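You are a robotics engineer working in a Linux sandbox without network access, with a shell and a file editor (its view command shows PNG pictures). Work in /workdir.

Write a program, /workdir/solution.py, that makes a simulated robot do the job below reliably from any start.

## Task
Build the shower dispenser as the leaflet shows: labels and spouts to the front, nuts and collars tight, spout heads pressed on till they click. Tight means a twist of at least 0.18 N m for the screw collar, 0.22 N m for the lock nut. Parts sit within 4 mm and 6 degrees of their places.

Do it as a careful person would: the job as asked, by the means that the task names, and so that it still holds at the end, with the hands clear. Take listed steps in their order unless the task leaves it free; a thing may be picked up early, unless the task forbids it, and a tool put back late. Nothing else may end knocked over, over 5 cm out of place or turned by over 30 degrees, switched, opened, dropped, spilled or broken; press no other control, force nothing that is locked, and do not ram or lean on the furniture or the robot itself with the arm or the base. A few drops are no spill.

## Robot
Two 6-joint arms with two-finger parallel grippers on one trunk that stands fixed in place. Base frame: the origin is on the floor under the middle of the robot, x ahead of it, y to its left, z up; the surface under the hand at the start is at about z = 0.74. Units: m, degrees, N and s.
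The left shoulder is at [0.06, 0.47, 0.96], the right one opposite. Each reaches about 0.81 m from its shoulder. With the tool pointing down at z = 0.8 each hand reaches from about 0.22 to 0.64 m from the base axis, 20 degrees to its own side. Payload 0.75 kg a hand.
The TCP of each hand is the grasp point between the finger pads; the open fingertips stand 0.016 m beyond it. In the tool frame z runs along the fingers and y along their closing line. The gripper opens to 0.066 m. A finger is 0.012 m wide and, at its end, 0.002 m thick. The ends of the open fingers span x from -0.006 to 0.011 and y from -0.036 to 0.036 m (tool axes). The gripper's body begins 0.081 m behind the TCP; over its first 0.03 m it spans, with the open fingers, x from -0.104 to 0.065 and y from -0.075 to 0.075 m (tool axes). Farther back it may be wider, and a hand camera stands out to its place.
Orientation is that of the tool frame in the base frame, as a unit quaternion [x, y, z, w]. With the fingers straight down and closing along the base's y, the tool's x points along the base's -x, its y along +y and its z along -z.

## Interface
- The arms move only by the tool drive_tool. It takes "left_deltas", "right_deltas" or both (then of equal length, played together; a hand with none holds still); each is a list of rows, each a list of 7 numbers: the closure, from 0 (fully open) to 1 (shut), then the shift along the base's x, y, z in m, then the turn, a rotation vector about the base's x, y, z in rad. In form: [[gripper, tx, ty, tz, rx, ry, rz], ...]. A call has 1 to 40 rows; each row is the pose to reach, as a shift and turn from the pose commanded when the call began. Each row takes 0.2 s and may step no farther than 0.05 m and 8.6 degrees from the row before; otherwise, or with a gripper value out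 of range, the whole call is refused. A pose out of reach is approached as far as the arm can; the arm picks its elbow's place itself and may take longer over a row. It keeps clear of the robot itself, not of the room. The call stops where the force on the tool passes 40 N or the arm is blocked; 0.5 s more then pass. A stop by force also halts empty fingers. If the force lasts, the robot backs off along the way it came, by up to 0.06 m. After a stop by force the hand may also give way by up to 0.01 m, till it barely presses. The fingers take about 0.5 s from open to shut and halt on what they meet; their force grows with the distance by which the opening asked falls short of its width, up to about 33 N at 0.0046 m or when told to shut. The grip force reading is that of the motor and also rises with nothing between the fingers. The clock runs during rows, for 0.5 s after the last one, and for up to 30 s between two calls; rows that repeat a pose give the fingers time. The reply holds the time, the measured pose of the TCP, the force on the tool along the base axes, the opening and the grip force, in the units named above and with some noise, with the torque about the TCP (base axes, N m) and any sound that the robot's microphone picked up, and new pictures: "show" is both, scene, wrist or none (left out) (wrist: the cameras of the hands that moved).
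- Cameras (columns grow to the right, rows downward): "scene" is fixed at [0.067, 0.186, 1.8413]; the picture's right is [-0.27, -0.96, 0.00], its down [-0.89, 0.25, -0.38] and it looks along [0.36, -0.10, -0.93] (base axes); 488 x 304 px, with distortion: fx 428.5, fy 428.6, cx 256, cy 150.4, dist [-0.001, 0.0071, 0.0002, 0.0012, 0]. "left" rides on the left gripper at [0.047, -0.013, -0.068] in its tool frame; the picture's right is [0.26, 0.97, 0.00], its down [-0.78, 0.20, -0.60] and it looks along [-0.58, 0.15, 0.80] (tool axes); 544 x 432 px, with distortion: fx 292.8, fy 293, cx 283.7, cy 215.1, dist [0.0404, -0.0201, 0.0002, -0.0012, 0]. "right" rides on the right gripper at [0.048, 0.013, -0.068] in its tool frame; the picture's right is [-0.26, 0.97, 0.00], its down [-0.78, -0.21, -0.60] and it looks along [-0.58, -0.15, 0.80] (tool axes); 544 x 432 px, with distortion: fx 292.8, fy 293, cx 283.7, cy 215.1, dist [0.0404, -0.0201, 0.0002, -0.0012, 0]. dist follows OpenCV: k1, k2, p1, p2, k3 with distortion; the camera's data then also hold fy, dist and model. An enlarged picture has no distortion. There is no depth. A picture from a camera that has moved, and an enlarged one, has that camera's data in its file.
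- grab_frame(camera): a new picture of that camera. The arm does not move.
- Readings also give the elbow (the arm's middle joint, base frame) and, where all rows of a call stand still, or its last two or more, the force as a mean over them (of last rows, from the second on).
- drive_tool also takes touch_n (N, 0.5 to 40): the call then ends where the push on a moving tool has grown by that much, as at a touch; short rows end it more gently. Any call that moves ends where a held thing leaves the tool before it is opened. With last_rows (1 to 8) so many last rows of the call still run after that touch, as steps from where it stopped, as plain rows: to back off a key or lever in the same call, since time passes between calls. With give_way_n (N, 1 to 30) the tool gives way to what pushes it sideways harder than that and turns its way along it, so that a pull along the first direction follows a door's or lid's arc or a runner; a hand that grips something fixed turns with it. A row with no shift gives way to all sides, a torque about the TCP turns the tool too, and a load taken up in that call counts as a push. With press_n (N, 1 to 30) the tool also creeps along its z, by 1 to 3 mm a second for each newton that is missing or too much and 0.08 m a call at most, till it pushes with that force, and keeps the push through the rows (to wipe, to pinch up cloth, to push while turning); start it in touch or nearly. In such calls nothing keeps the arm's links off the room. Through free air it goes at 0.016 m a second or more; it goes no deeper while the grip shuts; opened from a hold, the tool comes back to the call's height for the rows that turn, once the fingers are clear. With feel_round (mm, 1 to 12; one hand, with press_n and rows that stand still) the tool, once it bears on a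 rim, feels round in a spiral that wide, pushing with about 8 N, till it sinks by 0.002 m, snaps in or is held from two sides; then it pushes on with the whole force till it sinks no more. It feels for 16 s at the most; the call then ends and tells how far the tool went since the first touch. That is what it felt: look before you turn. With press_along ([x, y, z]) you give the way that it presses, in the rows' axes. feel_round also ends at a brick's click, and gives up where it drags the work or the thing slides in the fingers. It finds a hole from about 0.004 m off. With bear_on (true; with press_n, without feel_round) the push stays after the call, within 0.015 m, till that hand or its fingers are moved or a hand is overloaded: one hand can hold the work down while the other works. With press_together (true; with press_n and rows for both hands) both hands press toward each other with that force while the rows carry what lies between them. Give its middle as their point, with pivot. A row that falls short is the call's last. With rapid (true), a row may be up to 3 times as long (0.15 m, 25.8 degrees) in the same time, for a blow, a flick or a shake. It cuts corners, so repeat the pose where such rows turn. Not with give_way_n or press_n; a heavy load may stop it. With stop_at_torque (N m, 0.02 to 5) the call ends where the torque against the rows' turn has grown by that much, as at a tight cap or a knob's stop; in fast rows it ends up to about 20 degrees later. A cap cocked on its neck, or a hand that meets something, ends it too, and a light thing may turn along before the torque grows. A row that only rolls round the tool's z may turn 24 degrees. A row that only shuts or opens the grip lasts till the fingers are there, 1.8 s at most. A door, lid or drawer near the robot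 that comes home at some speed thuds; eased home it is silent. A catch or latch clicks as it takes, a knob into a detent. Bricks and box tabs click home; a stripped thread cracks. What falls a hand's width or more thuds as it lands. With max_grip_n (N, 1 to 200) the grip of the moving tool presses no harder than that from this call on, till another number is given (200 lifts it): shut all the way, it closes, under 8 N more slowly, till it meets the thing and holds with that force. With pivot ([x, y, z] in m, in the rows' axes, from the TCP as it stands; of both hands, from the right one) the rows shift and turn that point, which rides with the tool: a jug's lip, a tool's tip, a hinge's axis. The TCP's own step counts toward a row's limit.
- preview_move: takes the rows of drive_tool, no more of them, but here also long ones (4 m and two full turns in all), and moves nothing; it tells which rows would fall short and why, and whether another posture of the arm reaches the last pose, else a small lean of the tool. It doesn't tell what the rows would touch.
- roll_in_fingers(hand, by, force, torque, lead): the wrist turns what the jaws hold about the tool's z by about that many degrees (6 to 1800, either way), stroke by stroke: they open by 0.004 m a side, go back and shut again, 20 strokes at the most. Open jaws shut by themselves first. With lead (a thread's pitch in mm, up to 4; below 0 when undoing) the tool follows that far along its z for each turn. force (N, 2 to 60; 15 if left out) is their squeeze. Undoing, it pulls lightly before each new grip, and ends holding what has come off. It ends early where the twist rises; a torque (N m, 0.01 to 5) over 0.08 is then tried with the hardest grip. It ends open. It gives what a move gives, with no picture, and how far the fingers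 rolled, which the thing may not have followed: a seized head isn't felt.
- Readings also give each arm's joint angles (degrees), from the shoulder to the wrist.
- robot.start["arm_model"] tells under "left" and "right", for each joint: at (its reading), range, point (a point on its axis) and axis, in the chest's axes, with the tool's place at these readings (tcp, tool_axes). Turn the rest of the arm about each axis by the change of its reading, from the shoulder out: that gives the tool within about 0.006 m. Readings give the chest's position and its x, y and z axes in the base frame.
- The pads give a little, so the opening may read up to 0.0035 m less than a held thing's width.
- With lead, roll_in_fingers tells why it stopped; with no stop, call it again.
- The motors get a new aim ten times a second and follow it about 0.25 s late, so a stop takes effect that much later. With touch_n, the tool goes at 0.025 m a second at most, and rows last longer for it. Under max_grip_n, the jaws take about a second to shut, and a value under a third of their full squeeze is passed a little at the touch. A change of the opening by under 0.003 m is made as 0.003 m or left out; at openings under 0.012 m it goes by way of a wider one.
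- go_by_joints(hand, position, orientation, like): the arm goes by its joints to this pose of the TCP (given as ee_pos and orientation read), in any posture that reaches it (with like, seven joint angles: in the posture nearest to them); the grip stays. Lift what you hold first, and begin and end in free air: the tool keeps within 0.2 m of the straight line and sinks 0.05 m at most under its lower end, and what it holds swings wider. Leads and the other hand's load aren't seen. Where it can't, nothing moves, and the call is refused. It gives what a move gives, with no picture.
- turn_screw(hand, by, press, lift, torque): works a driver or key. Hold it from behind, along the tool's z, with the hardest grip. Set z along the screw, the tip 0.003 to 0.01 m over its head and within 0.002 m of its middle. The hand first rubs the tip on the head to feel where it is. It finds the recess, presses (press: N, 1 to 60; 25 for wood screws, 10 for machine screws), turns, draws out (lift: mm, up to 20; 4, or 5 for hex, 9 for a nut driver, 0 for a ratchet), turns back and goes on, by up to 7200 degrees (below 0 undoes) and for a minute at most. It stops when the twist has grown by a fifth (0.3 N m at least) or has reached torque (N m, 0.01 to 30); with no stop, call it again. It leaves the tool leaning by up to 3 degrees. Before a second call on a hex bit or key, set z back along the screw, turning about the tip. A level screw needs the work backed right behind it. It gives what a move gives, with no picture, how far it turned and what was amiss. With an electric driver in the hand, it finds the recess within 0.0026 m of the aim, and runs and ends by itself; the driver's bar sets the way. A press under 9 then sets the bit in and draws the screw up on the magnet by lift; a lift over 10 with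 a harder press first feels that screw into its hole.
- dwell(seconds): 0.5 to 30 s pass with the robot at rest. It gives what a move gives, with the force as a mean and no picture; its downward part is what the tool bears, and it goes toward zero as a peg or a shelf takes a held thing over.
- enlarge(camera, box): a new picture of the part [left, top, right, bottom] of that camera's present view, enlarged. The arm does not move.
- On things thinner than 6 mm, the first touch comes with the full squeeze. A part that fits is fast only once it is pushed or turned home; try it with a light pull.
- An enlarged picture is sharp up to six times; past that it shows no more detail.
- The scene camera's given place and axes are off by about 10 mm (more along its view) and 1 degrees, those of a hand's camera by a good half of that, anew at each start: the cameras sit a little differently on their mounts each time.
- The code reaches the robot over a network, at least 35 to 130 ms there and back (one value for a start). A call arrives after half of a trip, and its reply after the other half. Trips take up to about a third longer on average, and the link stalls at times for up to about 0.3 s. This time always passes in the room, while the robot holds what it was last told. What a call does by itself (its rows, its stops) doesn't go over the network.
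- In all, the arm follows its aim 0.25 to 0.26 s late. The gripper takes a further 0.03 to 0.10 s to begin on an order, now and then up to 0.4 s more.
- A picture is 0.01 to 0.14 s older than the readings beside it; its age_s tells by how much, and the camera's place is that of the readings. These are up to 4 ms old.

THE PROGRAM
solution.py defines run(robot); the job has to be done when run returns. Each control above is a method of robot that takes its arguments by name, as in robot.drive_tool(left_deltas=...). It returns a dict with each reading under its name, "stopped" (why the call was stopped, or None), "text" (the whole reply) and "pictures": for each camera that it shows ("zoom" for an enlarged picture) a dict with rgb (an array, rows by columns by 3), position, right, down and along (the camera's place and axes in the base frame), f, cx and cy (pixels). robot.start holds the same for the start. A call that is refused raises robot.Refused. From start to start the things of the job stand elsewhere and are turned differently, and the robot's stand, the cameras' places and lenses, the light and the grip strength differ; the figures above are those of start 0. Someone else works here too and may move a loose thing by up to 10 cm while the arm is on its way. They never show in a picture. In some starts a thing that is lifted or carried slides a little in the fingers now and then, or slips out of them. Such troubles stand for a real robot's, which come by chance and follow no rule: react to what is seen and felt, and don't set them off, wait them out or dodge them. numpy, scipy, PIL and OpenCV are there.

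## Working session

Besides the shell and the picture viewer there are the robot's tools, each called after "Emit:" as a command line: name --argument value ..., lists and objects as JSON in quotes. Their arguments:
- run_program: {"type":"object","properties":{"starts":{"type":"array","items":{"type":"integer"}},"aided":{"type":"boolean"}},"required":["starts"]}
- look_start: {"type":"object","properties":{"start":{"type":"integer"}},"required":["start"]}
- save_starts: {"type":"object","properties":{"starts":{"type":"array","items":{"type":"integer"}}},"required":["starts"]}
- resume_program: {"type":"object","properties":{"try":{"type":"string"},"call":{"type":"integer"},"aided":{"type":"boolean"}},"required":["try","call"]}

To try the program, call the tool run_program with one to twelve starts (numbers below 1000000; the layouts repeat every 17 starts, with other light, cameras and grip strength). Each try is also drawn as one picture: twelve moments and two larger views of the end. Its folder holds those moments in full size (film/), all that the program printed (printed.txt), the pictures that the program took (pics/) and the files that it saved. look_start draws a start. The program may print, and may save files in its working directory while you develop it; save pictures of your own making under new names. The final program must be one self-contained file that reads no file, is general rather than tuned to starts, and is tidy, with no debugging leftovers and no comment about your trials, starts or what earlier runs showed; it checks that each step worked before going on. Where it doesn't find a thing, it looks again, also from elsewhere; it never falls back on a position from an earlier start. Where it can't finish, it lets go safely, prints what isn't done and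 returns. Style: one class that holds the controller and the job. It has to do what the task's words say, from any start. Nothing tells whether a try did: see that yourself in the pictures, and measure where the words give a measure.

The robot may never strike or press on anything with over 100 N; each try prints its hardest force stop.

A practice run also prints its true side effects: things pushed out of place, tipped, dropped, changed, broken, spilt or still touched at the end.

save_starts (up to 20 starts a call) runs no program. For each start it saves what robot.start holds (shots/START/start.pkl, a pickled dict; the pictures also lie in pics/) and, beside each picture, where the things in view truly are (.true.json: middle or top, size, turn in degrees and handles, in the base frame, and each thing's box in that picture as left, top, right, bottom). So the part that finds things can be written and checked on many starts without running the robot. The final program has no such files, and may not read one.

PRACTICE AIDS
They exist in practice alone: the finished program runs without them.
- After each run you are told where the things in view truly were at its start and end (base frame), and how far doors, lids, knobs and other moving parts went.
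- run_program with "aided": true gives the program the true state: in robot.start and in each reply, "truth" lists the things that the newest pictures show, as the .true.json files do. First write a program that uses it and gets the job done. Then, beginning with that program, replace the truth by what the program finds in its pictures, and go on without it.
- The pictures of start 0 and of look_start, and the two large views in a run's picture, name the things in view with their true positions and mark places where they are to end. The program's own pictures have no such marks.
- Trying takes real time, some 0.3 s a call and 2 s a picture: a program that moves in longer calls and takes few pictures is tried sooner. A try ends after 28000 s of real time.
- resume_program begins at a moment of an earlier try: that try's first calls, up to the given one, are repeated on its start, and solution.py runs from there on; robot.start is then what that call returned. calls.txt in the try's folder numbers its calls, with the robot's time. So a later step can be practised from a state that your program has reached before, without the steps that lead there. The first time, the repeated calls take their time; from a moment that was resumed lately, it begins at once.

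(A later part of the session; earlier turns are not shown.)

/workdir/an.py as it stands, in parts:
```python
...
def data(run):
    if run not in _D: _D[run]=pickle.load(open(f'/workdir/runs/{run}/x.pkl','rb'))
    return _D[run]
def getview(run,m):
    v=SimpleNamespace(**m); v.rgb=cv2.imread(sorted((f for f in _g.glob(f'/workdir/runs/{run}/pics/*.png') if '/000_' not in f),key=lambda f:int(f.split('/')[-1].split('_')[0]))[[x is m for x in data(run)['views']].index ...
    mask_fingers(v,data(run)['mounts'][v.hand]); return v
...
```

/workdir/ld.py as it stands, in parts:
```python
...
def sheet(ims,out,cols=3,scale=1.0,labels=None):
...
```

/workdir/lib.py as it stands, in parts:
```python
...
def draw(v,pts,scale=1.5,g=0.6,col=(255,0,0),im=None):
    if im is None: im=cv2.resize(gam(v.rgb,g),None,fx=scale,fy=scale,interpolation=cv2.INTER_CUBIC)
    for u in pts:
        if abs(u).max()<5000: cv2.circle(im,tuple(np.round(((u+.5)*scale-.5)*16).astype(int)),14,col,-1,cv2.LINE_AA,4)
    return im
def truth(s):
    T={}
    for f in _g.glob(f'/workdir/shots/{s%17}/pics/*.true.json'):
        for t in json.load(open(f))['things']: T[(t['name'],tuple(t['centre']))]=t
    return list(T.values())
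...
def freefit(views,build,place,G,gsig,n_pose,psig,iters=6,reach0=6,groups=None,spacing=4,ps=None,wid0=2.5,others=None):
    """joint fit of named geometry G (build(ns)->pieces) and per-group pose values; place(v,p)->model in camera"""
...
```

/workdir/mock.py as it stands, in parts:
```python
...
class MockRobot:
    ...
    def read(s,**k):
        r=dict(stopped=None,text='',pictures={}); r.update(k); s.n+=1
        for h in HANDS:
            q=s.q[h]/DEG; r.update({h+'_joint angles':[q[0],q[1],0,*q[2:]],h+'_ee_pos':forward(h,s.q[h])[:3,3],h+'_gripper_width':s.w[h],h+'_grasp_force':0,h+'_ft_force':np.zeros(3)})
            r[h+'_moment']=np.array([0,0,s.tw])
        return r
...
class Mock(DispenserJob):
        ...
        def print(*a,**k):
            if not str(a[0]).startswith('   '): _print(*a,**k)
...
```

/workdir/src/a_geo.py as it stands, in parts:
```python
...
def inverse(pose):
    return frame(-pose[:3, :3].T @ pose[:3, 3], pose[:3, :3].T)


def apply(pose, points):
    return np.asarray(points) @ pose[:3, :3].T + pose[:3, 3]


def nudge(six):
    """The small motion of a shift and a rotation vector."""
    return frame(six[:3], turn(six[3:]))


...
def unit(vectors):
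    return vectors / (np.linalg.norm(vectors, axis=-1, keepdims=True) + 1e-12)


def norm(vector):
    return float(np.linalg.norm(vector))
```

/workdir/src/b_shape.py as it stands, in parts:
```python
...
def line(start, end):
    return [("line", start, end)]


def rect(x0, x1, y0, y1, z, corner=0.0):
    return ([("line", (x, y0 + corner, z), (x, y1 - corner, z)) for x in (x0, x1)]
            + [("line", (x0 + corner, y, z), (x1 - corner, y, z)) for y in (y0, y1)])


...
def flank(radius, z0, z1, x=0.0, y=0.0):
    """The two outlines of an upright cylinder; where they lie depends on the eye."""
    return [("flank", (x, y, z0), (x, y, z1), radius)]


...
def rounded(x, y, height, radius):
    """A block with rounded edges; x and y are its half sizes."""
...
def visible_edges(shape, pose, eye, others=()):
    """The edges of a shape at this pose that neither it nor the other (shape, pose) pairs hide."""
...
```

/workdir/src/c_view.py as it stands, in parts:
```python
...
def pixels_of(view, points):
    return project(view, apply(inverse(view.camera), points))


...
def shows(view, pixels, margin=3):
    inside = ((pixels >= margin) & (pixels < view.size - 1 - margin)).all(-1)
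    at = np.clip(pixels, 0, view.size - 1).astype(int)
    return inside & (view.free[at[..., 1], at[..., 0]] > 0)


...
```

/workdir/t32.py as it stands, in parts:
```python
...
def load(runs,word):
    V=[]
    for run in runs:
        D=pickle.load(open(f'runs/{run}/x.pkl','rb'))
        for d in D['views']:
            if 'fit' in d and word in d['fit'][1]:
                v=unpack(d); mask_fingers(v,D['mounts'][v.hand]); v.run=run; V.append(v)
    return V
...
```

```bash
cd /workdir && cat lib.py an.py mock.py ed.py lg.sh t40.py t33.py; ls runs | tail -20; ls runs/032_start107 | head -30
```

```text
import glob as _g,pickle,json,os,sys,time
_src="\n\n".join(open(_f).read() for _f in sorted(_g.glob("/workdir/src/*.py"))); import linecache as _lc; _lc.cache["SRC"]=(len(_src),None,_src.splitlines(True),"SRC"); exec(compile(_src,"SRC","exec"))
sys.path.insert(0,'/workdir')
from scipy.optimize import least_squares
from ld import gam,sheet
np.set_printoptions(linewidth=200,suppress=True)
def draw(v,pts,scale=1.5,g=0.6,col=(255,0,0),im=None):
    if im is None: im=cv2.resize(gam(v.rgb,g),None,fx=scale,fy=scale,interpolation=cv2.INTER_CUBIC)
    for u in pts:
        if abs(u).max()<5000: cv2.circle(im,tuple(np.round(((u+.5)*scale-.5)*16).astype(int)),14,col,-1,cv2.LINE_AA,4)
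    return im
def truth(s):
    T={}
    for f in _g.glob(f'/workdir/shots/{s%17}/pics/*.true.json'):
        for t in json.load(open(f))['things']: T[(t['name'],tuple(t['centre']))]=t
    return list(T.values())
def pack(v):
    d=dict(vars(v)); d['rgb']=cv2.imencode('.png',v.rgb)[1]; d['blurred']={}; d['free']=None; return d
def unpack(d):
    v=SimpleNamespace(**d); v.rgb=cv2.imdecode(d['rgb'],1); v.free=np.ones(v.rgb.shape[:2],np.uint8); v.blurred={}; return v
def f3(a,k=1): return np.round(np.asarray(a)*k,2)
def six(g): return np.round(np.asarray(g)*np.r_[[1e3]*3,[1/DEG]*3],2)
def freefit(views,build,place,G,gsig,n_pose,psig,iters=6,reach0=6,groups=None,spacing=4,ps=None,wid0=2.5,others=None):
    """joint fit of named geometry G (build(ns)->pieces) and per-group pose values; place(v,p)->model in camera"""
    global steps_along
    keep_steps=steps_along
    steps_along=lambda l,sp:(np.arange(max(2,round(round(l+.137,-1)/sp)))+.5)/max(2,round(round(l+.137,-1)/sp))
    groups=groups or list(range(len(views))); ng=max(groups)+1
    g0=np.array(list(G.values()),float); g=g0.copy(); ps=np.zeros((ng,n_pose)) if ps is None else ps.copy(); k=len(g)
    gs=np.array([gsig.get(n,gsig['*']) for n in G]); mk=lambda g:sample_shape(build(SimpleNamespace(**dict(zip(G,g)))),spacing)
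    for it in range(iters):
        wid=max(0.7,wid0*0.7**it)
        H=np.zeros((k+ng*n_pose,)*2); b=np.zeros(len(H)); S=mk(g); Sd=[mk(g+1e-3*e) for e in np.eye(k)]; sh=[]
        for v,gi in zip(views,groups):
            M=place(v,ps[gi]); eye=inverse(M)[:3,3]
            pts,ways=shape_edges(S,eye); px=project(v,apply(M,pts))
            keep=shows(v,px)&~hidden_by(S,pts,eye)
            if keep.sum()<3: sh.append(0); continue
            runs=(project(v,apply(M,pts+ways/2))-project(v,apply(M,pts-ways/2)))[keep]; n=unit(runs[:,::-1]*(1,-1)); px=px[keep]
            J=np.zeros((len(px),k+n_pose))
            for a in range(k):
                q=shape_edges(Sd[a],eye)[0]
                if len(q)==len(pts): J[:,a]=((project(v,apply(M,q[keep]))-px)*n).sum(1)/1e-3
            for a in range(n_pose):
                J[:,k+a]=((project(v,apply(place(v,ps[gi]+1e-5*np.eye(n_pose)[a]),pts[keep]))-px)*n).sum(1)/1e-5
            off,st=edge_peaks(v,px,runs,n,int(max(reach0,3*wid))); v.blurred={}
            vote=st/(1+(off/wid)**2)**2; bi=vote.argmax(1); vote=vote[np.arange(len(bi)),bi]; off=off[np.arange(len(bi)),bi]
            ix=np.r_[np.arange(k),k+gi*n_pose+np.arange(n_pose)]; w=vote/max(1,wid**2)
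            H[np.ix_(ix,ix)]+=(J.T*w)@J; b[ix]+=(w*off)@J; sh.append(vote.mean())
        pr=1/np.r_[gs,np.tile(psig,ng)]**2
        d=np.linalg.solve(H+np.diag(pr),b-pr*np.r_[g-g0,ps.ravel()])
        g+=d[:k]; ps+=d[k:].reshape(ng,n_pose)
    sd=np.sqrt(np.diag(np.linalg.inv(H+np.diag(pr))))[:k]; S=mk(g); steps_along=keep_steps
    print('share',np.round(sh,2) if len(sh)<20 else np.mean(sh)); print(', '.join(f'{n}={a:.2f}'+('?' if s>.3 else '') for n,a,s in zip(G,g,sd)))
    return dict(zip(G,g)),ps,S
exec(open('/workdir/devjob.py').read())
K={k.name:k for k in list(KIND.values())+SIGNS+FLASKS+[LEAFLET]}
_D={}
def data(run):
    if run not in _D: _D[run]=pickle.load(open(f'/workdir/runs/{run}/x.pkl','rb'))
    return _D[run]
def getview(run,m):
    v=SimpleNamespace(**m); v.rgb=cv2.imread(sorted((f for f in _g.glob(f'/workdir/runs/{run}/pics/*.png') if '/000_' not in f),key=lambda f:int(f.split('/')[-1].split('_')[0]))[[x is m for x in data(run)['views']].index(True)])[...,::-1].copy(); v.free=np.ones(v.rgb.shape[:2],np.uint8); v.blurred={}; v.run=run; v.meta={}
    mask_fingers(v,data(run)['mounts'][v.hand]); return v
def fitview(run,n):
    for m in data(run)['views']:
        for f in m.get('fits',[]):
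            if f[0]==n: v=getview(run,m); v.fit=f; return v
def tile(v,Ps,k=2,w=120,h=110,name=None,g=.6,text=None):
    S=K[name or v.fit[1]].shape; im=None
    for P,col in zip(Ps,((255,0,0),(0,255,0),(0,128,255))):
        px=pixels_of(v,apply(P,visible_edges(S,P,v.camera[:3,3])[0])); al=px; px=px[shows(v,px)]; im=draw(v,px,k,g,col,im)
    c=np.clip((px if len(px) else al).mean(0),(w,h),(544-w,432-h)).astype(int)
    return cv2.putText(im[(c[1]-h)*k:(c[1]+h)*k,(c[0]-w)*k:(c[0]+w)*k][::-1,::-1].copy(),text or f'{v.run[-3:]} {v.fit[0]}',(5,20),0,.7,(255,255,0),2)
if __name__=='__main__':
    L=[]; a=sys.argv[2:]+[None]*4
    for run,ids in eval(sys.argv[1]):
        run=_g.glob('/workdir/runs/'+run.replace('_','_start'))[0].split('/')[-1]
        for n in ids:
            v=fitview(run,n); L.append(tile(v,[v.fit[3]],int(a[2] or 2),int(a[3] or 120),int(int(a[3] or 120)*.8)))
    sheet(L,'v/a.png',int(a[0] or 4),float(a[1] or .8))
exec(open('/workdir/devjob.py').read())
class MockRobot:
    class Refused(Exception): pass
    def __init__(s,n):
        s.start=pickle.load(open(f'/workdir/shots/{n%17}/start.pkl','rb')); s.q={h:read_joints(s.start,h) for h in HANDS}; s.aim={h:s.q[h]-slackness(h,s.q[h])[0] for h in HANDS}; s.w={h:.066 for h in HANDS}; s.t=0; s.n=0; s.job=None; s.tw=0; s.np=0
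    def read(s,**k):
        r=dict(stopped=None,text='',pictures={}); r.update(k); s.n+=1
        for h in HANDS:
            q=s.q[h]/DEG; r.update({h+'_joint angles':[q[0],q[1],0,*q[2:]],h+'_ee_pos':forward(h,s.q[h])[:3,3],h+'_gripper_width':s.w[h],h+'_grasp_force':0,h+'_ft_force':np.zeros(3)})
            r[h+'_moment']=np.array([0,0,s.tw])
        return r
    def grab_frame(s,camera): s.np+=1; return s.read(pictures={camera:s.start['pictures'][camera]})
    def drive_tool(s,**k):
        x={}
        for h in HANDS:
            R=k.get(h+'_deltas')
            if R is None: continue
            assert len(R)<=40; P=last=forward(h,s.aim[h]); s.t+=.5+.2*len(R)
            for r in R:
                Q=frame(P[:3,3]+r[1:4],turn(r[4:])@P[:3,:3]); g=gap(last,Q); assert norm(g[:3])<.05 and norm(g[3:])<8.6*DEG,g; last=Q
                a=backward(h,Q,s.aim[h]); s.aim[h]=s.aim[h] if a is None else a
                sag,play=slackness(h,s.q[h]); s.q[h]=np.clip(s.q[h],s.aim[h]+sag-play,s.aim[h]+sag+play)
            s.w[h]=max(.066*(1-R[-1][0]),s.job.leg.way.width-.001 if R[-1][0]==1 else 0)
        if 'stop_at_torque' in k:
            s.job.k=getattr(s.job,'k',0)+1
            if s.job.k%4==0: x['stopped']='torque'; s.tw=.7
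        if s.job.pressing: x['heard']='snap'
        return s.read(**x)
class Mock(DispenserJob):
    pressing=False
    def fit_thing(s,views,one,spread,about=None,guesses=60): return SimpleNamespace(share=1,pose=one.pose)
    def read_label(s,f,V): return True
    def press_on(s,*a): s.pressing=True; super().press_on(*a); s.pressing=False
    def carry(s,l):
        p=l.part; s.leg=l; s.robot.tw=0; print(p.name.split()[-1],legstr(l)+(f' s{l.span}' if p.sort.thread else ''),end=' | ',flush=True); super().carry(l)
    def recover(s,l): raise ValueError('recover')
def mock(n,things=None):
    R=MockRobot(n); j=R.job=Mock(R); j.unknown=[]; K={k.name:k for k in list(KIND.values())+SIGNS+FLASKS+[LEAFLET]}
    j.things=things or pickle.load(open(f'/workdir/v/things{n}.pkl','rb')); T={t['name']:t for t in truth(n)}
    for t in j.things:
        t.faces=np.ones(4); t.failures=[]
        if t.sort is not None: t.sort=K[t.name]; t.shape=t.sort.shape; t.depth=t.sort.depth
        if 'flask' in t.name: t.pose=flat(*t.pose[:2,3],(T[t.name]['yaw']+90)*DEG)
        if t.name=='base': j.base=t.pose
        t.shape={'base':BASE,'table':TABLE_TOP,'platform':PLATFORM}.get(t.name,t.shape)
    j.things=[t for t in j.things if t.name!='rack']
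    if 1:
      for shape, sorts in ((SIGN_RACK, SIGNS), (PUMP_RACK, [PUMP]), (YOKE_RESTS, [YOKE])):
        places = np.array([part.pose[:2, 3] for part in j.parts(*sorts)])
        along = np.linalg.svd(places - places.mean(0))[2][0] if len(places) > 1 else j.parts(*sorts)[0].pose[:2, 1]
        j.things.append(thing("rack", shape, flat(*places.mean(0), np.arctan2(-along[0], along[1]))))
    j.leg=SimpleNamespace(way=SimpleNamespace(width=0)); j.swing({h:j.park_joints(h) for h in HANDS}); return j
if __name__=='__main__':
    import traceback,io
    for n in eval(sys.argv[1]):
        j=mock(n); t0=time.time(); print('\nstart',n); _print=print
        def print(*a,**k):
            if not str(a[0]).startswith('   '): _print(*a,**k)
        try:
            for st in j.leaflet_steps(): j.do_step(st)
        except Exception: _print(traceback.format_exc()[-900:])
        print=_print; print('\n cpu',round(time.time()-t0),'sim',round(j.robot.t),'calls',j.robot.n,'pics',j.robot.np)
def sub(p,a,b,n=1):
    s=open(p).read(); assert s.count(a)>=1,(p,a); assert n==0 or s.count(a)==n,(p,a,s.count(a)); open(p,'w').write(s.replace(a,b))
def cut(p,a,b,new):
    s=open(p).read(); i=s.index(a); k=len(s) if b is None else s.index(b,i); open(p,'w').write(s[:i]+new+s[k:])
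#!/bin/bash
grep -v -E "^   ([0-9]+ glide|fingers)" runs/$1/log.txt | sed -e 's/  */ /g' | cut -c1-${2:-150}
exec(open('/workdir/t33.py').read().split("if __name__=='__main__':\n    j=from")[0])
def why(j,part,place,slack=NARROW_SLACK):
    near=[one for one in j.things if one is not part]
    for hand in HANDS:
      for way in part.sort.grips:
        for az in way.azimuths:
            out=[]
            for lean in way.leans:
                pose=place.pose@grasp_pose(way,az,lean); s=''
                for shift in ((place.depth + HOVER) * UP, 0, -0.03 * pose[:3, 2], -STAND_OFF * pose[:3, 2]):
                    q=backward(hand,shifted(pose,shift))
                    if q is None: s='far'; break
                    if not within_limits(q): s='lim%d'%(1+np.argmax((q<JOINT_LOW)|(q>JOINT_HIGH))); break
                    if q[2]<25*DEG: s='str'; break
                    B=arm_balls(hand,q,gape(way,slack)); r=[(clearances(B,[o]).min(),o.name) for o in near+[thing('self',part.shape,place.pose)]]
                    if min(r)[0]<0: s=min(r)[1].split()[-1][:5]+'%d'%(min(r)[0]*1e3); break
                out.append(f'{lean}:{s or "OK"}')
            print(hand[0],round(way.width*1e3),az,' '.join(out))
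if __name__=='__main__':
  for ck,k in (('runs/032_start104/c01_131.ck',GRID),('runs/032_start106/c07_273.ck',YOKE)):
    j=from_ck(ck,0); p=j.parts(k)[0]; print(p.name,f3(p.pose[:3,3]),yaw_of(p.pose)/DEG,'base',f3(j.base[:2,3]),yaw_of(j.base)/DEG); why(j,p,p)
    seat=[s for st in j.leaflet_steps() for kk,s in st if kk is k][0]; print('seat'); why(j,p,seat)
    print([(t.name,f3(t.pose[:2,3]).tolist()) for t in j.things])
exec(open('/workdir/mock.py').read().split("if __name__")[0])
def from_ck(path,n):
    R=MockRobot(n); j=R.job=Mock(R); d=pickle.load(open(path,'rb')); K={k.name:k for k in list(KIND.values())+SIGNS+FLASKS+[LEAFLET]}
    j.__dict__.update(d); j.robot=R; R.q={h:j.joints[h].copy() for h in HANDS}; R.aim={h:j.aims[h].copy() for h in HANDS}
    for t in j.things:
        if t.sort is not None: t.sort=K[t.sort.name]; t.shape=t.sort.shape
    j.leg=SimpleNamespace(way=SimpleNamespace(width=0)); return j
if __name__=='__main__':
    j=from_ck(_g.glob('runs/030_start0/s01*')[0],0); st=list(j.steps())[1]
    part,leg=j.next_leg(j.parts(GRID),st[1],None); j.leg=leg; print(legstr(leg)); j.pick(part,leg); h=leg.hand
    pose = leg.place.pose @ frame(axes=turn_z((leg.end_azimuth - leg.azimuth) * DEG))
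    goal=j.joints_for(h,j.tool_for(h,pose,leg.place.depth+HOVER)); print(f3(j.joints[h]/DEG),f3(goal/DEG),j.room(h,j.joints[h]),j.room(h,goal))
    for H in np.arange(.8,1.16,.04):
        a,b=j.lifted(h,j.joints[h],H),j.lifted(h,goal,H)
        if a is None or b is None: print(H,a,b); continue
        P=[j.stretch(h,*p) for p in ((j.joints[h],a),(a,b),(b,goal))]
        print(round(H,2),[None if p is None else round(min(j.room(h,q) for q in p)*1e3) for p in P])
029_start18
029_start20
029_start26
030_start0
030_start18
030_start24
030_start33
031_start33
032_start100
032_start101
032_start102
032_start103
032_start104
032_start105
032_start106
032_start107
033_start106
034_start106
035_start106
036_start106
c00_113.ck
c01_137.ck
c02_160.ck
c03_192.ck
c04_214.ck
c05_243.ck
c06_295.ck
c07_349.ck
c08_372.ck
c09_398.ck
c10_421.ck
c11_448.ck
c12_468.ck
c13_560.ck
c14_652.ck
c15_686.ck
c16_718.ck
c17_749.ck
c18_851.ck
c19_911.ck
c20_983.ck
c21_1007.ck
c22_1037.ck
calls.txt
film
film.png
fit001.jpg
fit002.jpg
fit003.jpg
fit004.jpg
```

View /workdir/v/a.png

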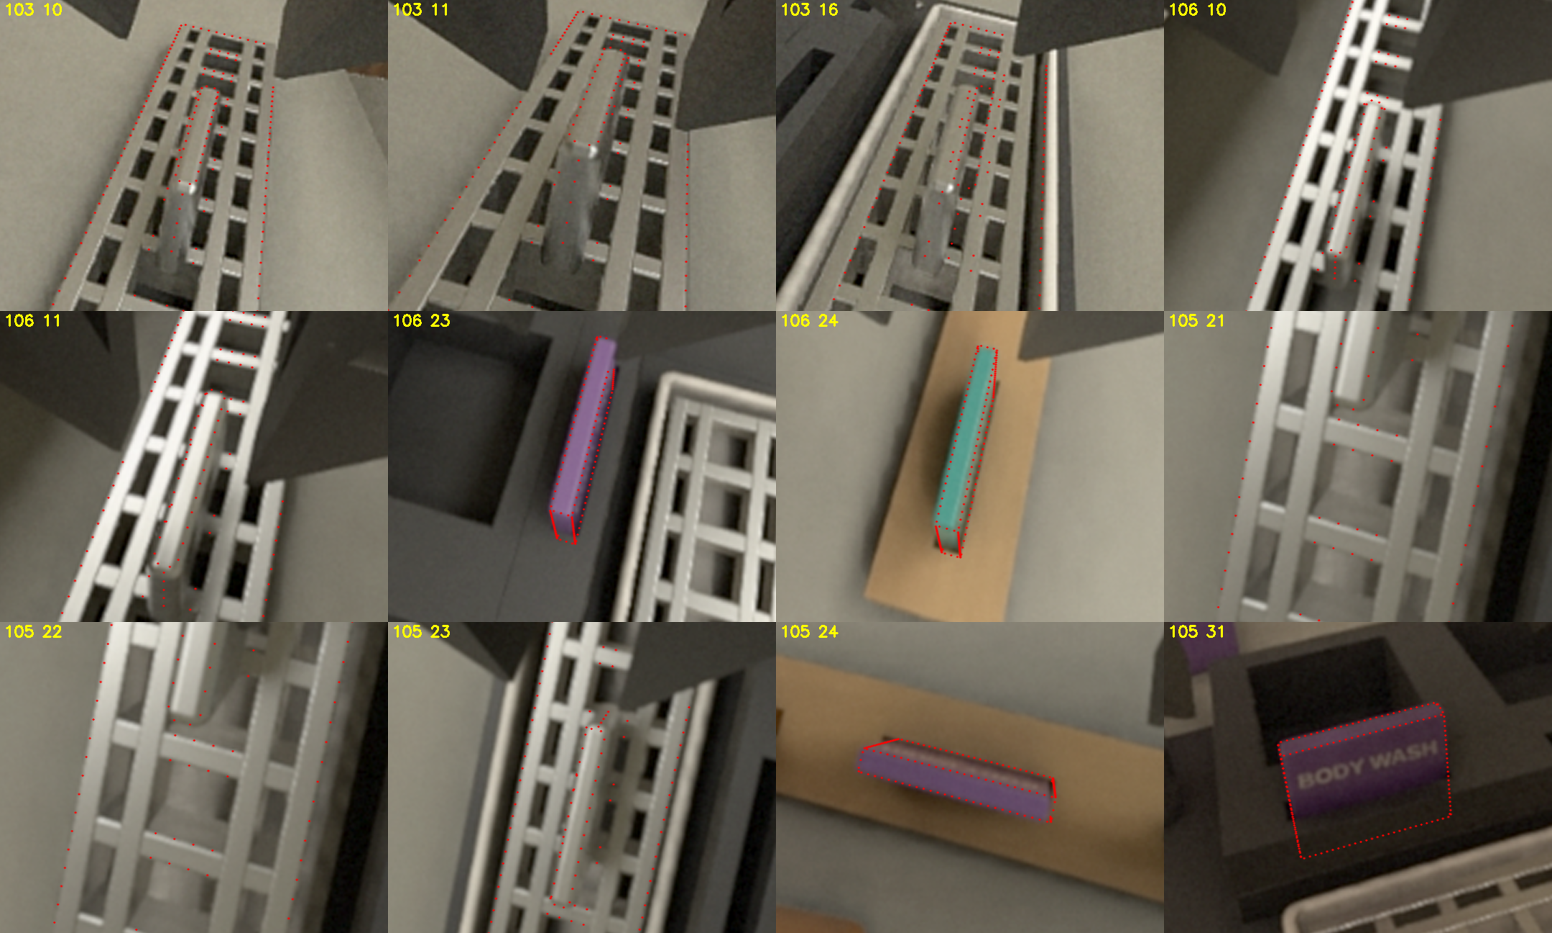

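```bash
cd /workdir && cat > t50.py <<'E'
exec(open('/workdir/an.py').read().split("if __name__")[0])
V=[]
for s in range(100,108):
    run=f'032_start{s}'
    k=0
    for m in data(run)['views']:
        for f in m.get('fits',[]):
            if f[1]=='drip grid' and f[4] is None and abs(f[3][2,3]-.74)<.004 and k<3:
                v=getview(run,m); v.P=f[3]; V.append(v); k+=1
print(len(V))
def build(g):
    P=rect(-g.xo,g.xo,-g.yo,g.yo,g.h)+box(-g.xo,g.xo,-g.yo,g.yo,g.h-3,g.h)
    P+=rect(-g.tx,g.tx,-g.ty,g.ty,g.th)+box(-g.tx,g.tx,-g.ty,g.ty,g.h,g.th)
    for s in (-1,1):
        P+=line((s*g.x1,-88,g.h),(s*g.x1,88,g.h))+line((s*g.x2,-88,g.h),(s*g.x2,88,g.h))+line((s*g.x3,-88,g.h),(s*g.x3,88,g.h))
        P+=flank(g.tr,g.h+2,g.th-3,0,s*(g.ty-g.tr))
        for y in np.arange(-5,6)*g.p:
            if abs(y)>10: P+=line((-4,y+s*g.b,g.h2),(4,y+s*g.b,g.h2))
    return P
G=dict(xo=17.5,yo=94,h=10,tx=2.5,ty=19,th=28,x1=5.5,x2=9.2,x3=13.8,tr=3,p=15.4,b=1.95,h2=10)
g,ps,S=freefit(V,build,lambda v,p:inverse(v.camera)@v.P@nudge(p),G,{'*':1.5,'p':.2},6,np.r_[2e-3,2e-3,1e-3,.003,.003,.02],iters=8,spacing=3)
L=[]
for v,p in list(zip(V,ps))[::2][:12]:
    P=v.P@nudge(p); px=pixels_of(v,apply(P,visible_edges(S,P,v.camera[:3,3])[0])); px=px[shows(v,px)]; im=draw(v,px,2,.6); c=np.clip(px.mean(0),(120,96),(424,336)).astype(int)
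    L.append(im[(c[1]-96)*2:(c[1]+96)*2,(c[0]-120)*2:(c[0]+120)*2][::-1,::-1].copy())
sheet(L,'v/a.png',4,.8)
E
python3 t50.py; for s in 100 101 102 103 104 105 106 107; do grep -A40 "CARRY drip grid" runs/032_start$s/log.txt | grep fingers | sed -n 2p; done
```

```text
21
share 0.675003759120259
xo=17.23, yo=93.62, h=11.02?, tx=1.87, ty=19.31, th=27.25?, x1=6.13, x2=9.87, x3=13.55, tr=3.23, p=15.40, b=1.95?, h2=10.00?
   fingers {'left': (0, 0.005, 32.7)}
   fingers {'left': (0, 0.005, 33.0)}
   fingers {'left': (0, 0.0051, 32.9)}
   fingers {'left': (0, 0.005, 32.7)}
   fingers {'left': (0, 0.0053, 22.3)}
   fingers {'left': (0, 0.0052, 27.9)}
   fingers {'left': (0, 0.0051, 32.6)}
```

View /workdir/v/a.png

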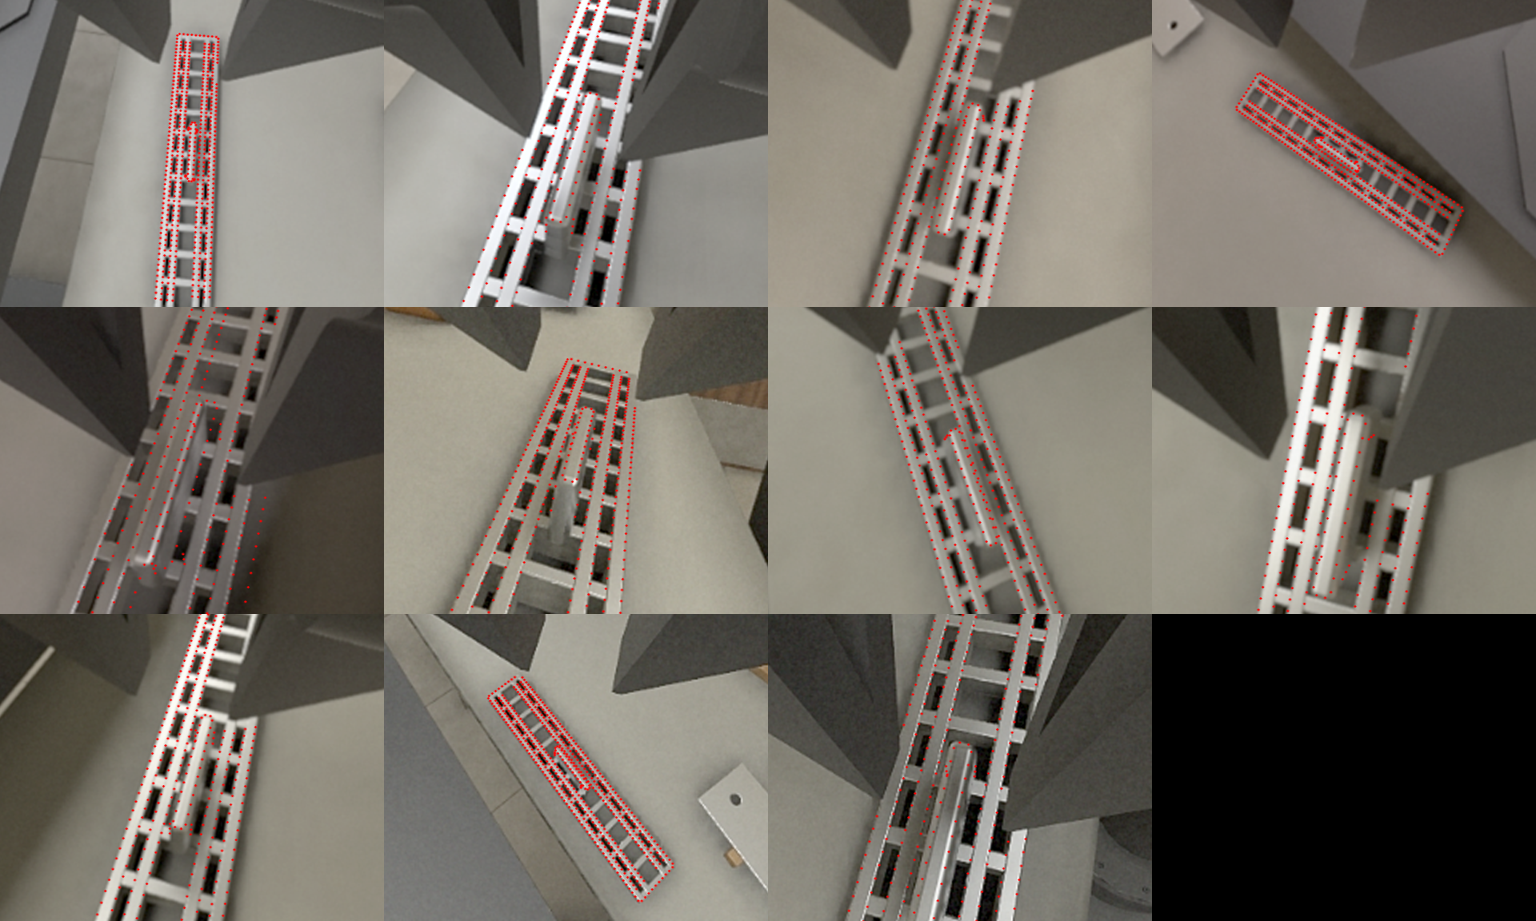

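```bash
cd /workdir && python3 - <<'E'
s=open('t50.py').read()
a=s.index('def build'); b=s.index('g,ps,S=')
s=s[:a]+'''del V[8]
def build(g):
    P=rect(-g.xo,g.xo,-g.yo,g.yo,g.h)+box(-g.xo,g.xo,-g.yo,g.yo,g.h-6,g.h-3)
    P+=rounded(g.tx,g.ty,g.th,g.tr)
    for s in (-1,1):
        P+=line((s*g.x1,-88,g.h),(s*g.x1,88,g.h))+line((s*g.x2,-88,g.h),(s*g.x2,88,g.h))+line((s*g.x3,-88,g.h),(s*g.x3,88,g.h))
        P+=line((-4.5,s*g.ye,g.h),(4.5,s*g.ye,g.h))
        for y in np.arange(-5,6)*g.p:
            if abs(y)>10: P+=line((-4,y+s*g.b,g.h2),(4,y+s*g.b,g.h2))
    return P
G=dict(xo=17.3,yo=93.7,h=10.5,tx=2.9,ty=19.3,th=28,x1=6.1,x2=9.9,x3=13.55,tr=1.5,p=15.4,b=1.95,h2=10,ye=90)
'''+s[b:]
open('t50.py','w').write(s)
E
python3 t50.py; python3 -c "
exec(open('lib.py').read())
for t in truth(0): print(t['name'],t['size'],t['centre'])"
```

```text
21
share 0.6713863086755858
xo=17.25, yo=93.74, h=10.78?, tx=2.94, ty=19.13, th=28.01?, x1=6.15, x2=9.88, x3=13.57, tr=0.71, p=15.33, b=1.96, h2=10.60?, ye=89.77
shampoo flask [0.048, 0.048, 0.131] [0.588, 0.272, 0.805]
shampoo sign [0.041, 0.005, 0.034] [0.489, 0.234, 0.761]
pump insert [0.026, 0.026, 0.152] [0.506, -0.152, 0.824]
conditioner flask [0.048, 0.048, 0.131] [0.513, 0.137, 0.805]
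conditioner sign [0.041, 0.005, 0.034] [0.495, 0.374, 0.761]
pump insert [0.026, 0.026, 0.152] [0.51, -0.212, 0.824]
body wash flask [0.048, 0.048, 0.131] [0.433, 0.513, 0.805]
body wash sign [0.041, 0.005, 0.034] [0.492, 0.304, 0.761]
pump insert [0.026, 0.026, 0.152] [0.514, -0.271, 0.824]
locking yoke [0.296, 0.048, 0.004] [0.251, 0.011, 0.754]
drip pan [0.2, 0.046, 0.018] [0.34, 0.317, 0.749]
drip grid [0.188, 0.035, 0.028] [0.226, 0.327, 0.754]
screw collar [0.034, 0.034, 0.018] [0.391, -0.139, 0.749]
spout head [0.027, 0.06, 0.021] [0.311, -0.209, 0.751]
screw collar [0.034, 0.034, 0.018] [0.4, -0.295, 0.749]
spout head [0.027, 0.06, 0.021] [0.278, -0.281, 0.751]
```

View /workdir/v/a.png

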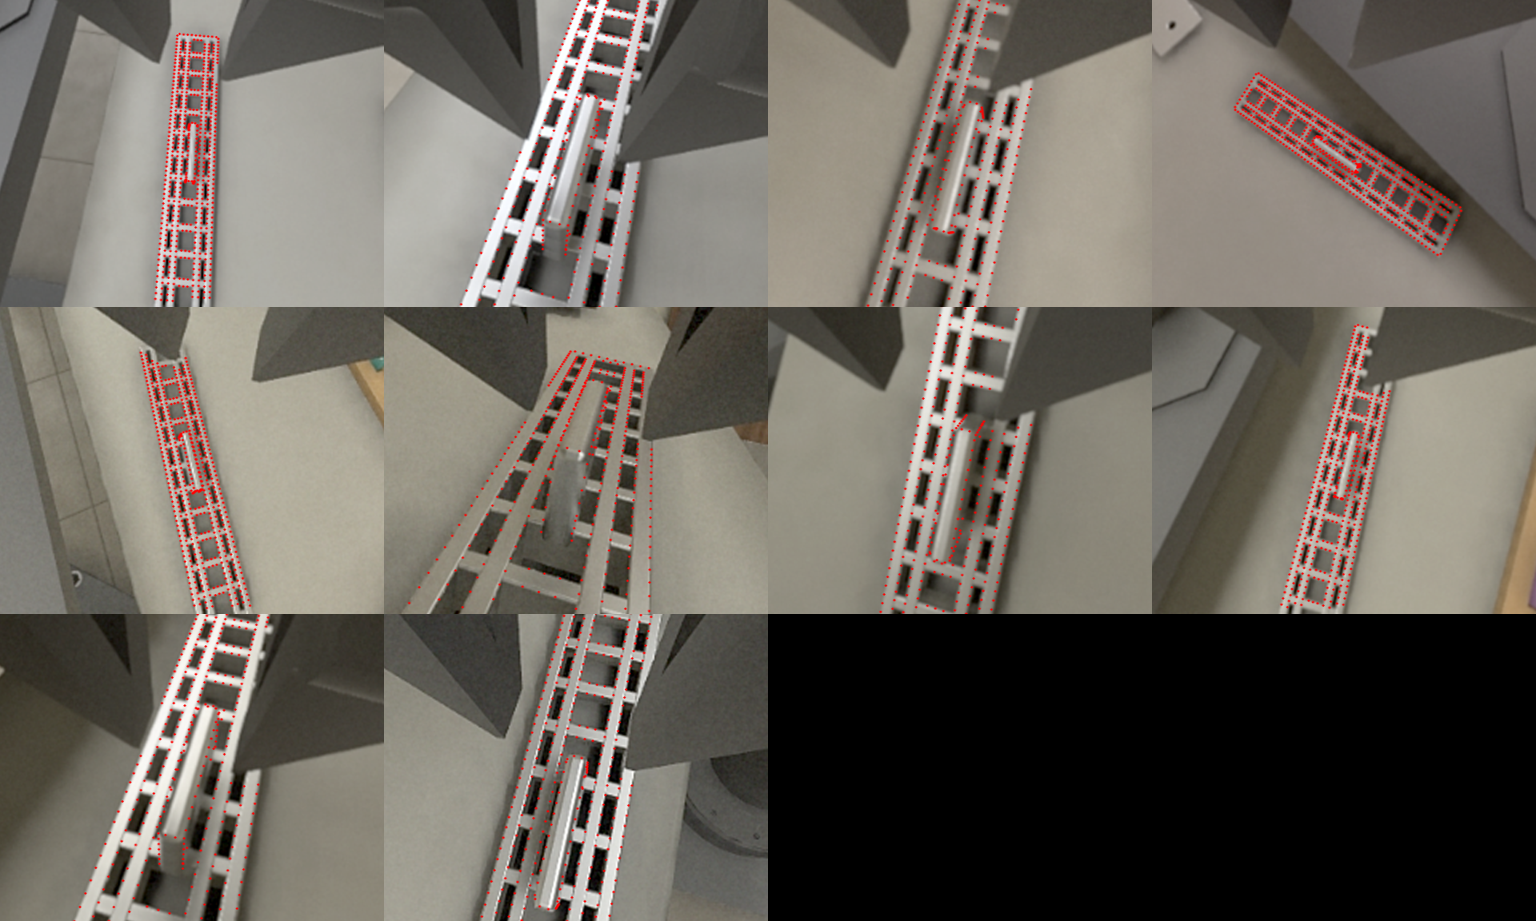

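```bash
cd /workdir && grep MARK runs/032_start107/log.txt | sed -n '1p;6p;9p;13p;18p;23p'; tail -1 runs/032_start107/log.txt; cat > t51.py <<'E'
exec(open('/workdir/an.py').read().split("if __name__")[0])
L=[]
for s in (107,105,102,101):
    run=f'032_start{s}'; D=data(run)
    last={}
    for m in D['views']:
        for f in m.get('fits',[]):
            if 'flask' in f[1] and f[4] is None: last[f[1]]=f[3]
    C=[]
    for m in D['views']:
        eye=m['camera'][:3,3]
        for name,P in last.items():
            c=apply(P,(-.024,0,.07)); sl=unit(c-eye)@P[:3,0]; loc=apply(inverse(m['camera']),c)
            if m['call']>330 and loc[2]>0 and abs(loc[:2]/loc[2]).max()<.6 and sl>.3: C.append((sl/norm(c-eye),m,P,name))
    C.sort(key=lambda c:-c[0])
    for _,m,P,name in C[:12:4]:
        v=getview(run,m); px=pixels_of(v,apply(P,np.array([(-24,y,z) for y in (-20,0,20) for z in range(10,101,10)])*MM)); im=draw(v,px,2,.6); c=np.clip(px.mean(0),(120,96),(424,336)).astype(int)
        L.append(im[(c[1]-96)*2:(c[1]+96)*2,(c[0]-120)*2:(c[0]+120)*2][::-1,::-1].copy())
sheet(L,'v/a.png',4,.8)
E
python3 t51.py
```

```text
== MARK c00 113 real 320 cpu 61 sim 197
== MARK c05 243 real 552 cpu 78 sim 466
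== MARK c08 372 real 809 cpu 94 sim 760
== MARK c12 468 real 1029 cpu 137 sim 960
== MARK c17 749 real 1799 cpu 154 sim 1734
== MARK c22 1037 real 2718 cpu 190 sim 2357
DONE 1060 2763
```

View /workdir/v/a.png

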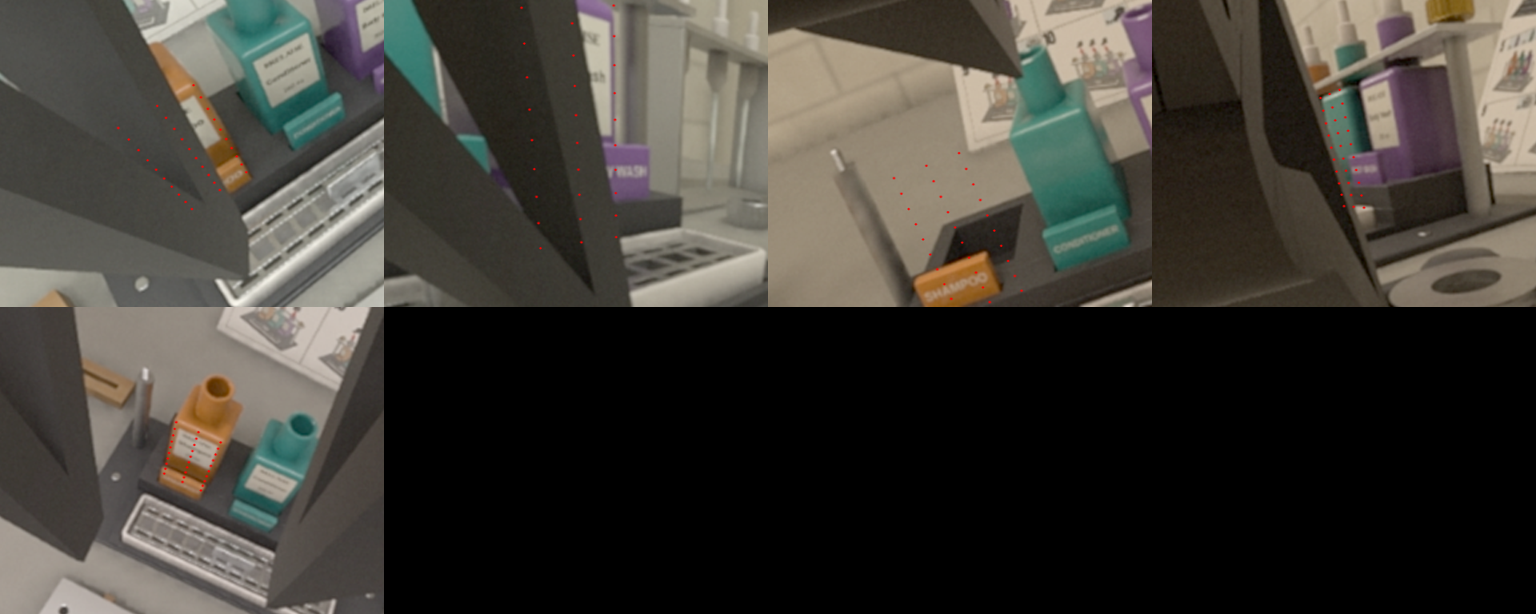

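```bash
cd /workdir && for s in 100 101 102 103 104 105 106; do echo "== $s"; grep -E "Starting over|STOPPED|Error|CARRY" runs/032_start$s/log.txt | sed -e 's/  */ /g' | cut -c1-110 | grep -B1 -E "Starting|STOPPED|Error" | grep -v '^--' | head -14; done; python3 - <<'E'
import pickle,sys
exec(open('/workdir/devjob.py').read())
S=set()
for s in range(100,108):
    D=pickle.load(open(f'runs/032_start{s}/x.pkl','rb'))
    for n,k,kw,r in D['rec']:
        if r.get('stopped'): S.add(''.join(c for c in r['stopped'] if not c.isdigit()))
        if r.get('heard'): S.add('H:'+r['heard'])
print(S)
E
```

```text
== 100
CARRY locking yoke l g48 lean20 az270>270 c1.6 span to [ 0. 0. 112.3]
 STOPPED stopped in row 5 (left hand): it sank and bears again, or is held from two sides; the commanded pose 
CARRY lock nut l g27 lean0 az315>105 c2.7 span 150 to [ 0. 132. 116.3]
 STOPPED stopped in row 5 (left hand): it sank and bears again, or is held from two sides; the commanded pose 
Starting over: the lock nut slipped out.
CARRY lock nut l g27 lean10 az60>345 c2.7 span 150 to [ 0. 132. 116.3]
Starting over: the lock nut is not where it was.
CARRY lock nut l g27 lean-12 az60>315 c2.8 span 150 to [ 0. 132. 116.3]
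Starting over: the lock nut is not where it was.
CARRY lock nut l g27 lean20 az60>15 c3.0 span 150 to [ 0. 132. 116.3]
Starting over: the fingers missed the lock nut.
CARRY lock nut l g27 lean0 az255>105 c2.7 span 150 to [ 0. 132. 116.3]
 STOPPED stopped in row 5 (left hand): it sank and bears again, or is held from two sides; the commanded pose 
 raise RuntimeError("no grasp is found")
== 101
CARRY body wash sign l g5 lean-40 az270>90 c3.8 span to [-42. -72. 22.]
 STOPPED stopped in row 5 (left hand): it sank and bears again, or is held from two sides; the commanded pose 
Starting over: the body wash sign does not go into its place.
 raise RuntimeError("the %s does not go into its place" % load.part.name)
RuntimeError: the body wash sign does not go into its place
 raise RuntimeError("the %s does not go into its place" % load.part.name)
RuntimeError: the body wash sign does not go into its place
== 102
CARRY drip pan l g2 lean0 az270>90 c0.7 span to [-80.1 -0. 6. ]
 STOPPED stopped in row 5 (left hand): it sank and bears again, or is held from two sides; the commanded pose 
CARRY shampoo sign l g5 lean0 az90>90 c1.2 span to [-42. 72. 22.]
Starting over: the shampoo sign does not go into its place.
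CARRY locking yoke l g48 lean10 az270>270 c1.8 span to [ 0. 0. 112.3]
 STOPPED stopped in row 5 (left hand): it sank and bears again, or is held from two sides; the commanded pose 
CARRY lock nut r g27 lean-12 az45>45 c2.8 span 150 to [ 0. -132. 116.3]
Starting over: out of the right arm's reach.
 raise RuntimeError("out of the %s arm's reach" % hand)
RuntimeError: out of the right arm's reach
 raise RuntimeError("out of the %s arm's reach" % hand)
RuntimeError: out of the right arm's reach
== 103
CARRY drip grid r g4 lean0 az90>90 c1.0 span to [-80.1 0. 10. ]
 STOPPED stopped in row 2 (right hand): the held thing left the tool; the commanded pose is now the measured o
Starting over: the right arm was stopped on its way.
CARRY drip grid r g4 lean10 az90>90 c1.1 span to [-80.1 0. 10. ]
Starting over: the fingers missed the drip grid.
CARRY drip grid r g4 lean-12 az270>270 c1.2 span to [-80.1 0. 10. ]
Starting over: the fingers missed the drip grid.
CARRY drip grid r g4 lean20 az90>90 c1.6 span to [-80.1 0. 10. ]
Starting over: the fingers missed the drip grid.
CARRY drip grid r g4 lean-25 az270>270 c1.8 span to [-80.1 0. 10. ]
Starting over: the fingers missed the drip grid.
CARRY drip grid r g4 lean0 az90>90 c2.1 span to [-80.1 0. 10. ]
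Starting over: the fingers missed the drip grid.
 raise RuntimeError("no grasp is found")
== 104
CARRY drip pan l g2 lean10 az90>270 c0.8 span to [-80.1 0. 6. ]
Starting over: the drip pan is not where it was.
CARRY drip pan l g2 lean-12 az270>90 c0.8 span to [-80.1 0. 6. ]
 raise RuntimeError("no grasp is found")
RuntimeError: no grasp is found
== 105
CARRY conditioner flask r g26 lean40 az15>15 c2.9 span to [0. 0. 6.]
Starting over: the conditioner flask does not go into its place.
CARRY shampoo flask l g26 lean30 az300>300 c2.4 span to [ 0. 72. 6.]
Starting over: the shampoo flask does not go into its place.
CARRY screw collar r g34 lean40 az270>75 c7.0 span 60 to [ 0. 72. 124.]
Starting over: out of the right arm's reach.
 STOPPED stopped in row 6 (right hand): the force on the tool passed its limit at 40 N (the readings are from 
 raise RuntimeError("out of the %s arm's reach" % hand)
RuntimeError: out of the right arm's reach
 raise RuntimeError("the %s arm was stopped on its way" % hand)
RuntimeError: the right arm was stopped on its way
== 106
CARRY shampoo flask l g26 lean0 az240>240 c1.4 span to [ 0. 72. 6.]
 raise RuntimeError("no grasp is found")
RuntimeError: no grasp is found
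{'stopped in row  (right hand): the arm was blocked (hand on something outside); the commanded pose is now the measured one', 'stopped in row  (left hand): it sank and bears again, or is held from two sides; the commanded pose is now the measured one', 'H:thud', 'stopped in row  (right hand): the force on the tool passed its limit at  N (the readings are from after the stop); the commanded pose is now the measured one', 'stopped in row  (right hand): it sank and bears again, or is held from two sides; the commanded pose is now the measured one', 'stopped in row  (right hand): the torque grew by the amount asked; the commanded pose is now the measured one', 'stopped in row  (left hand): the torque grew by the amount asked; the commanded pose is now the measured one', 'H:snap', 'stopped in row  (right hand): the held thing left the tool; the commanded pose is now the measured one'}
```

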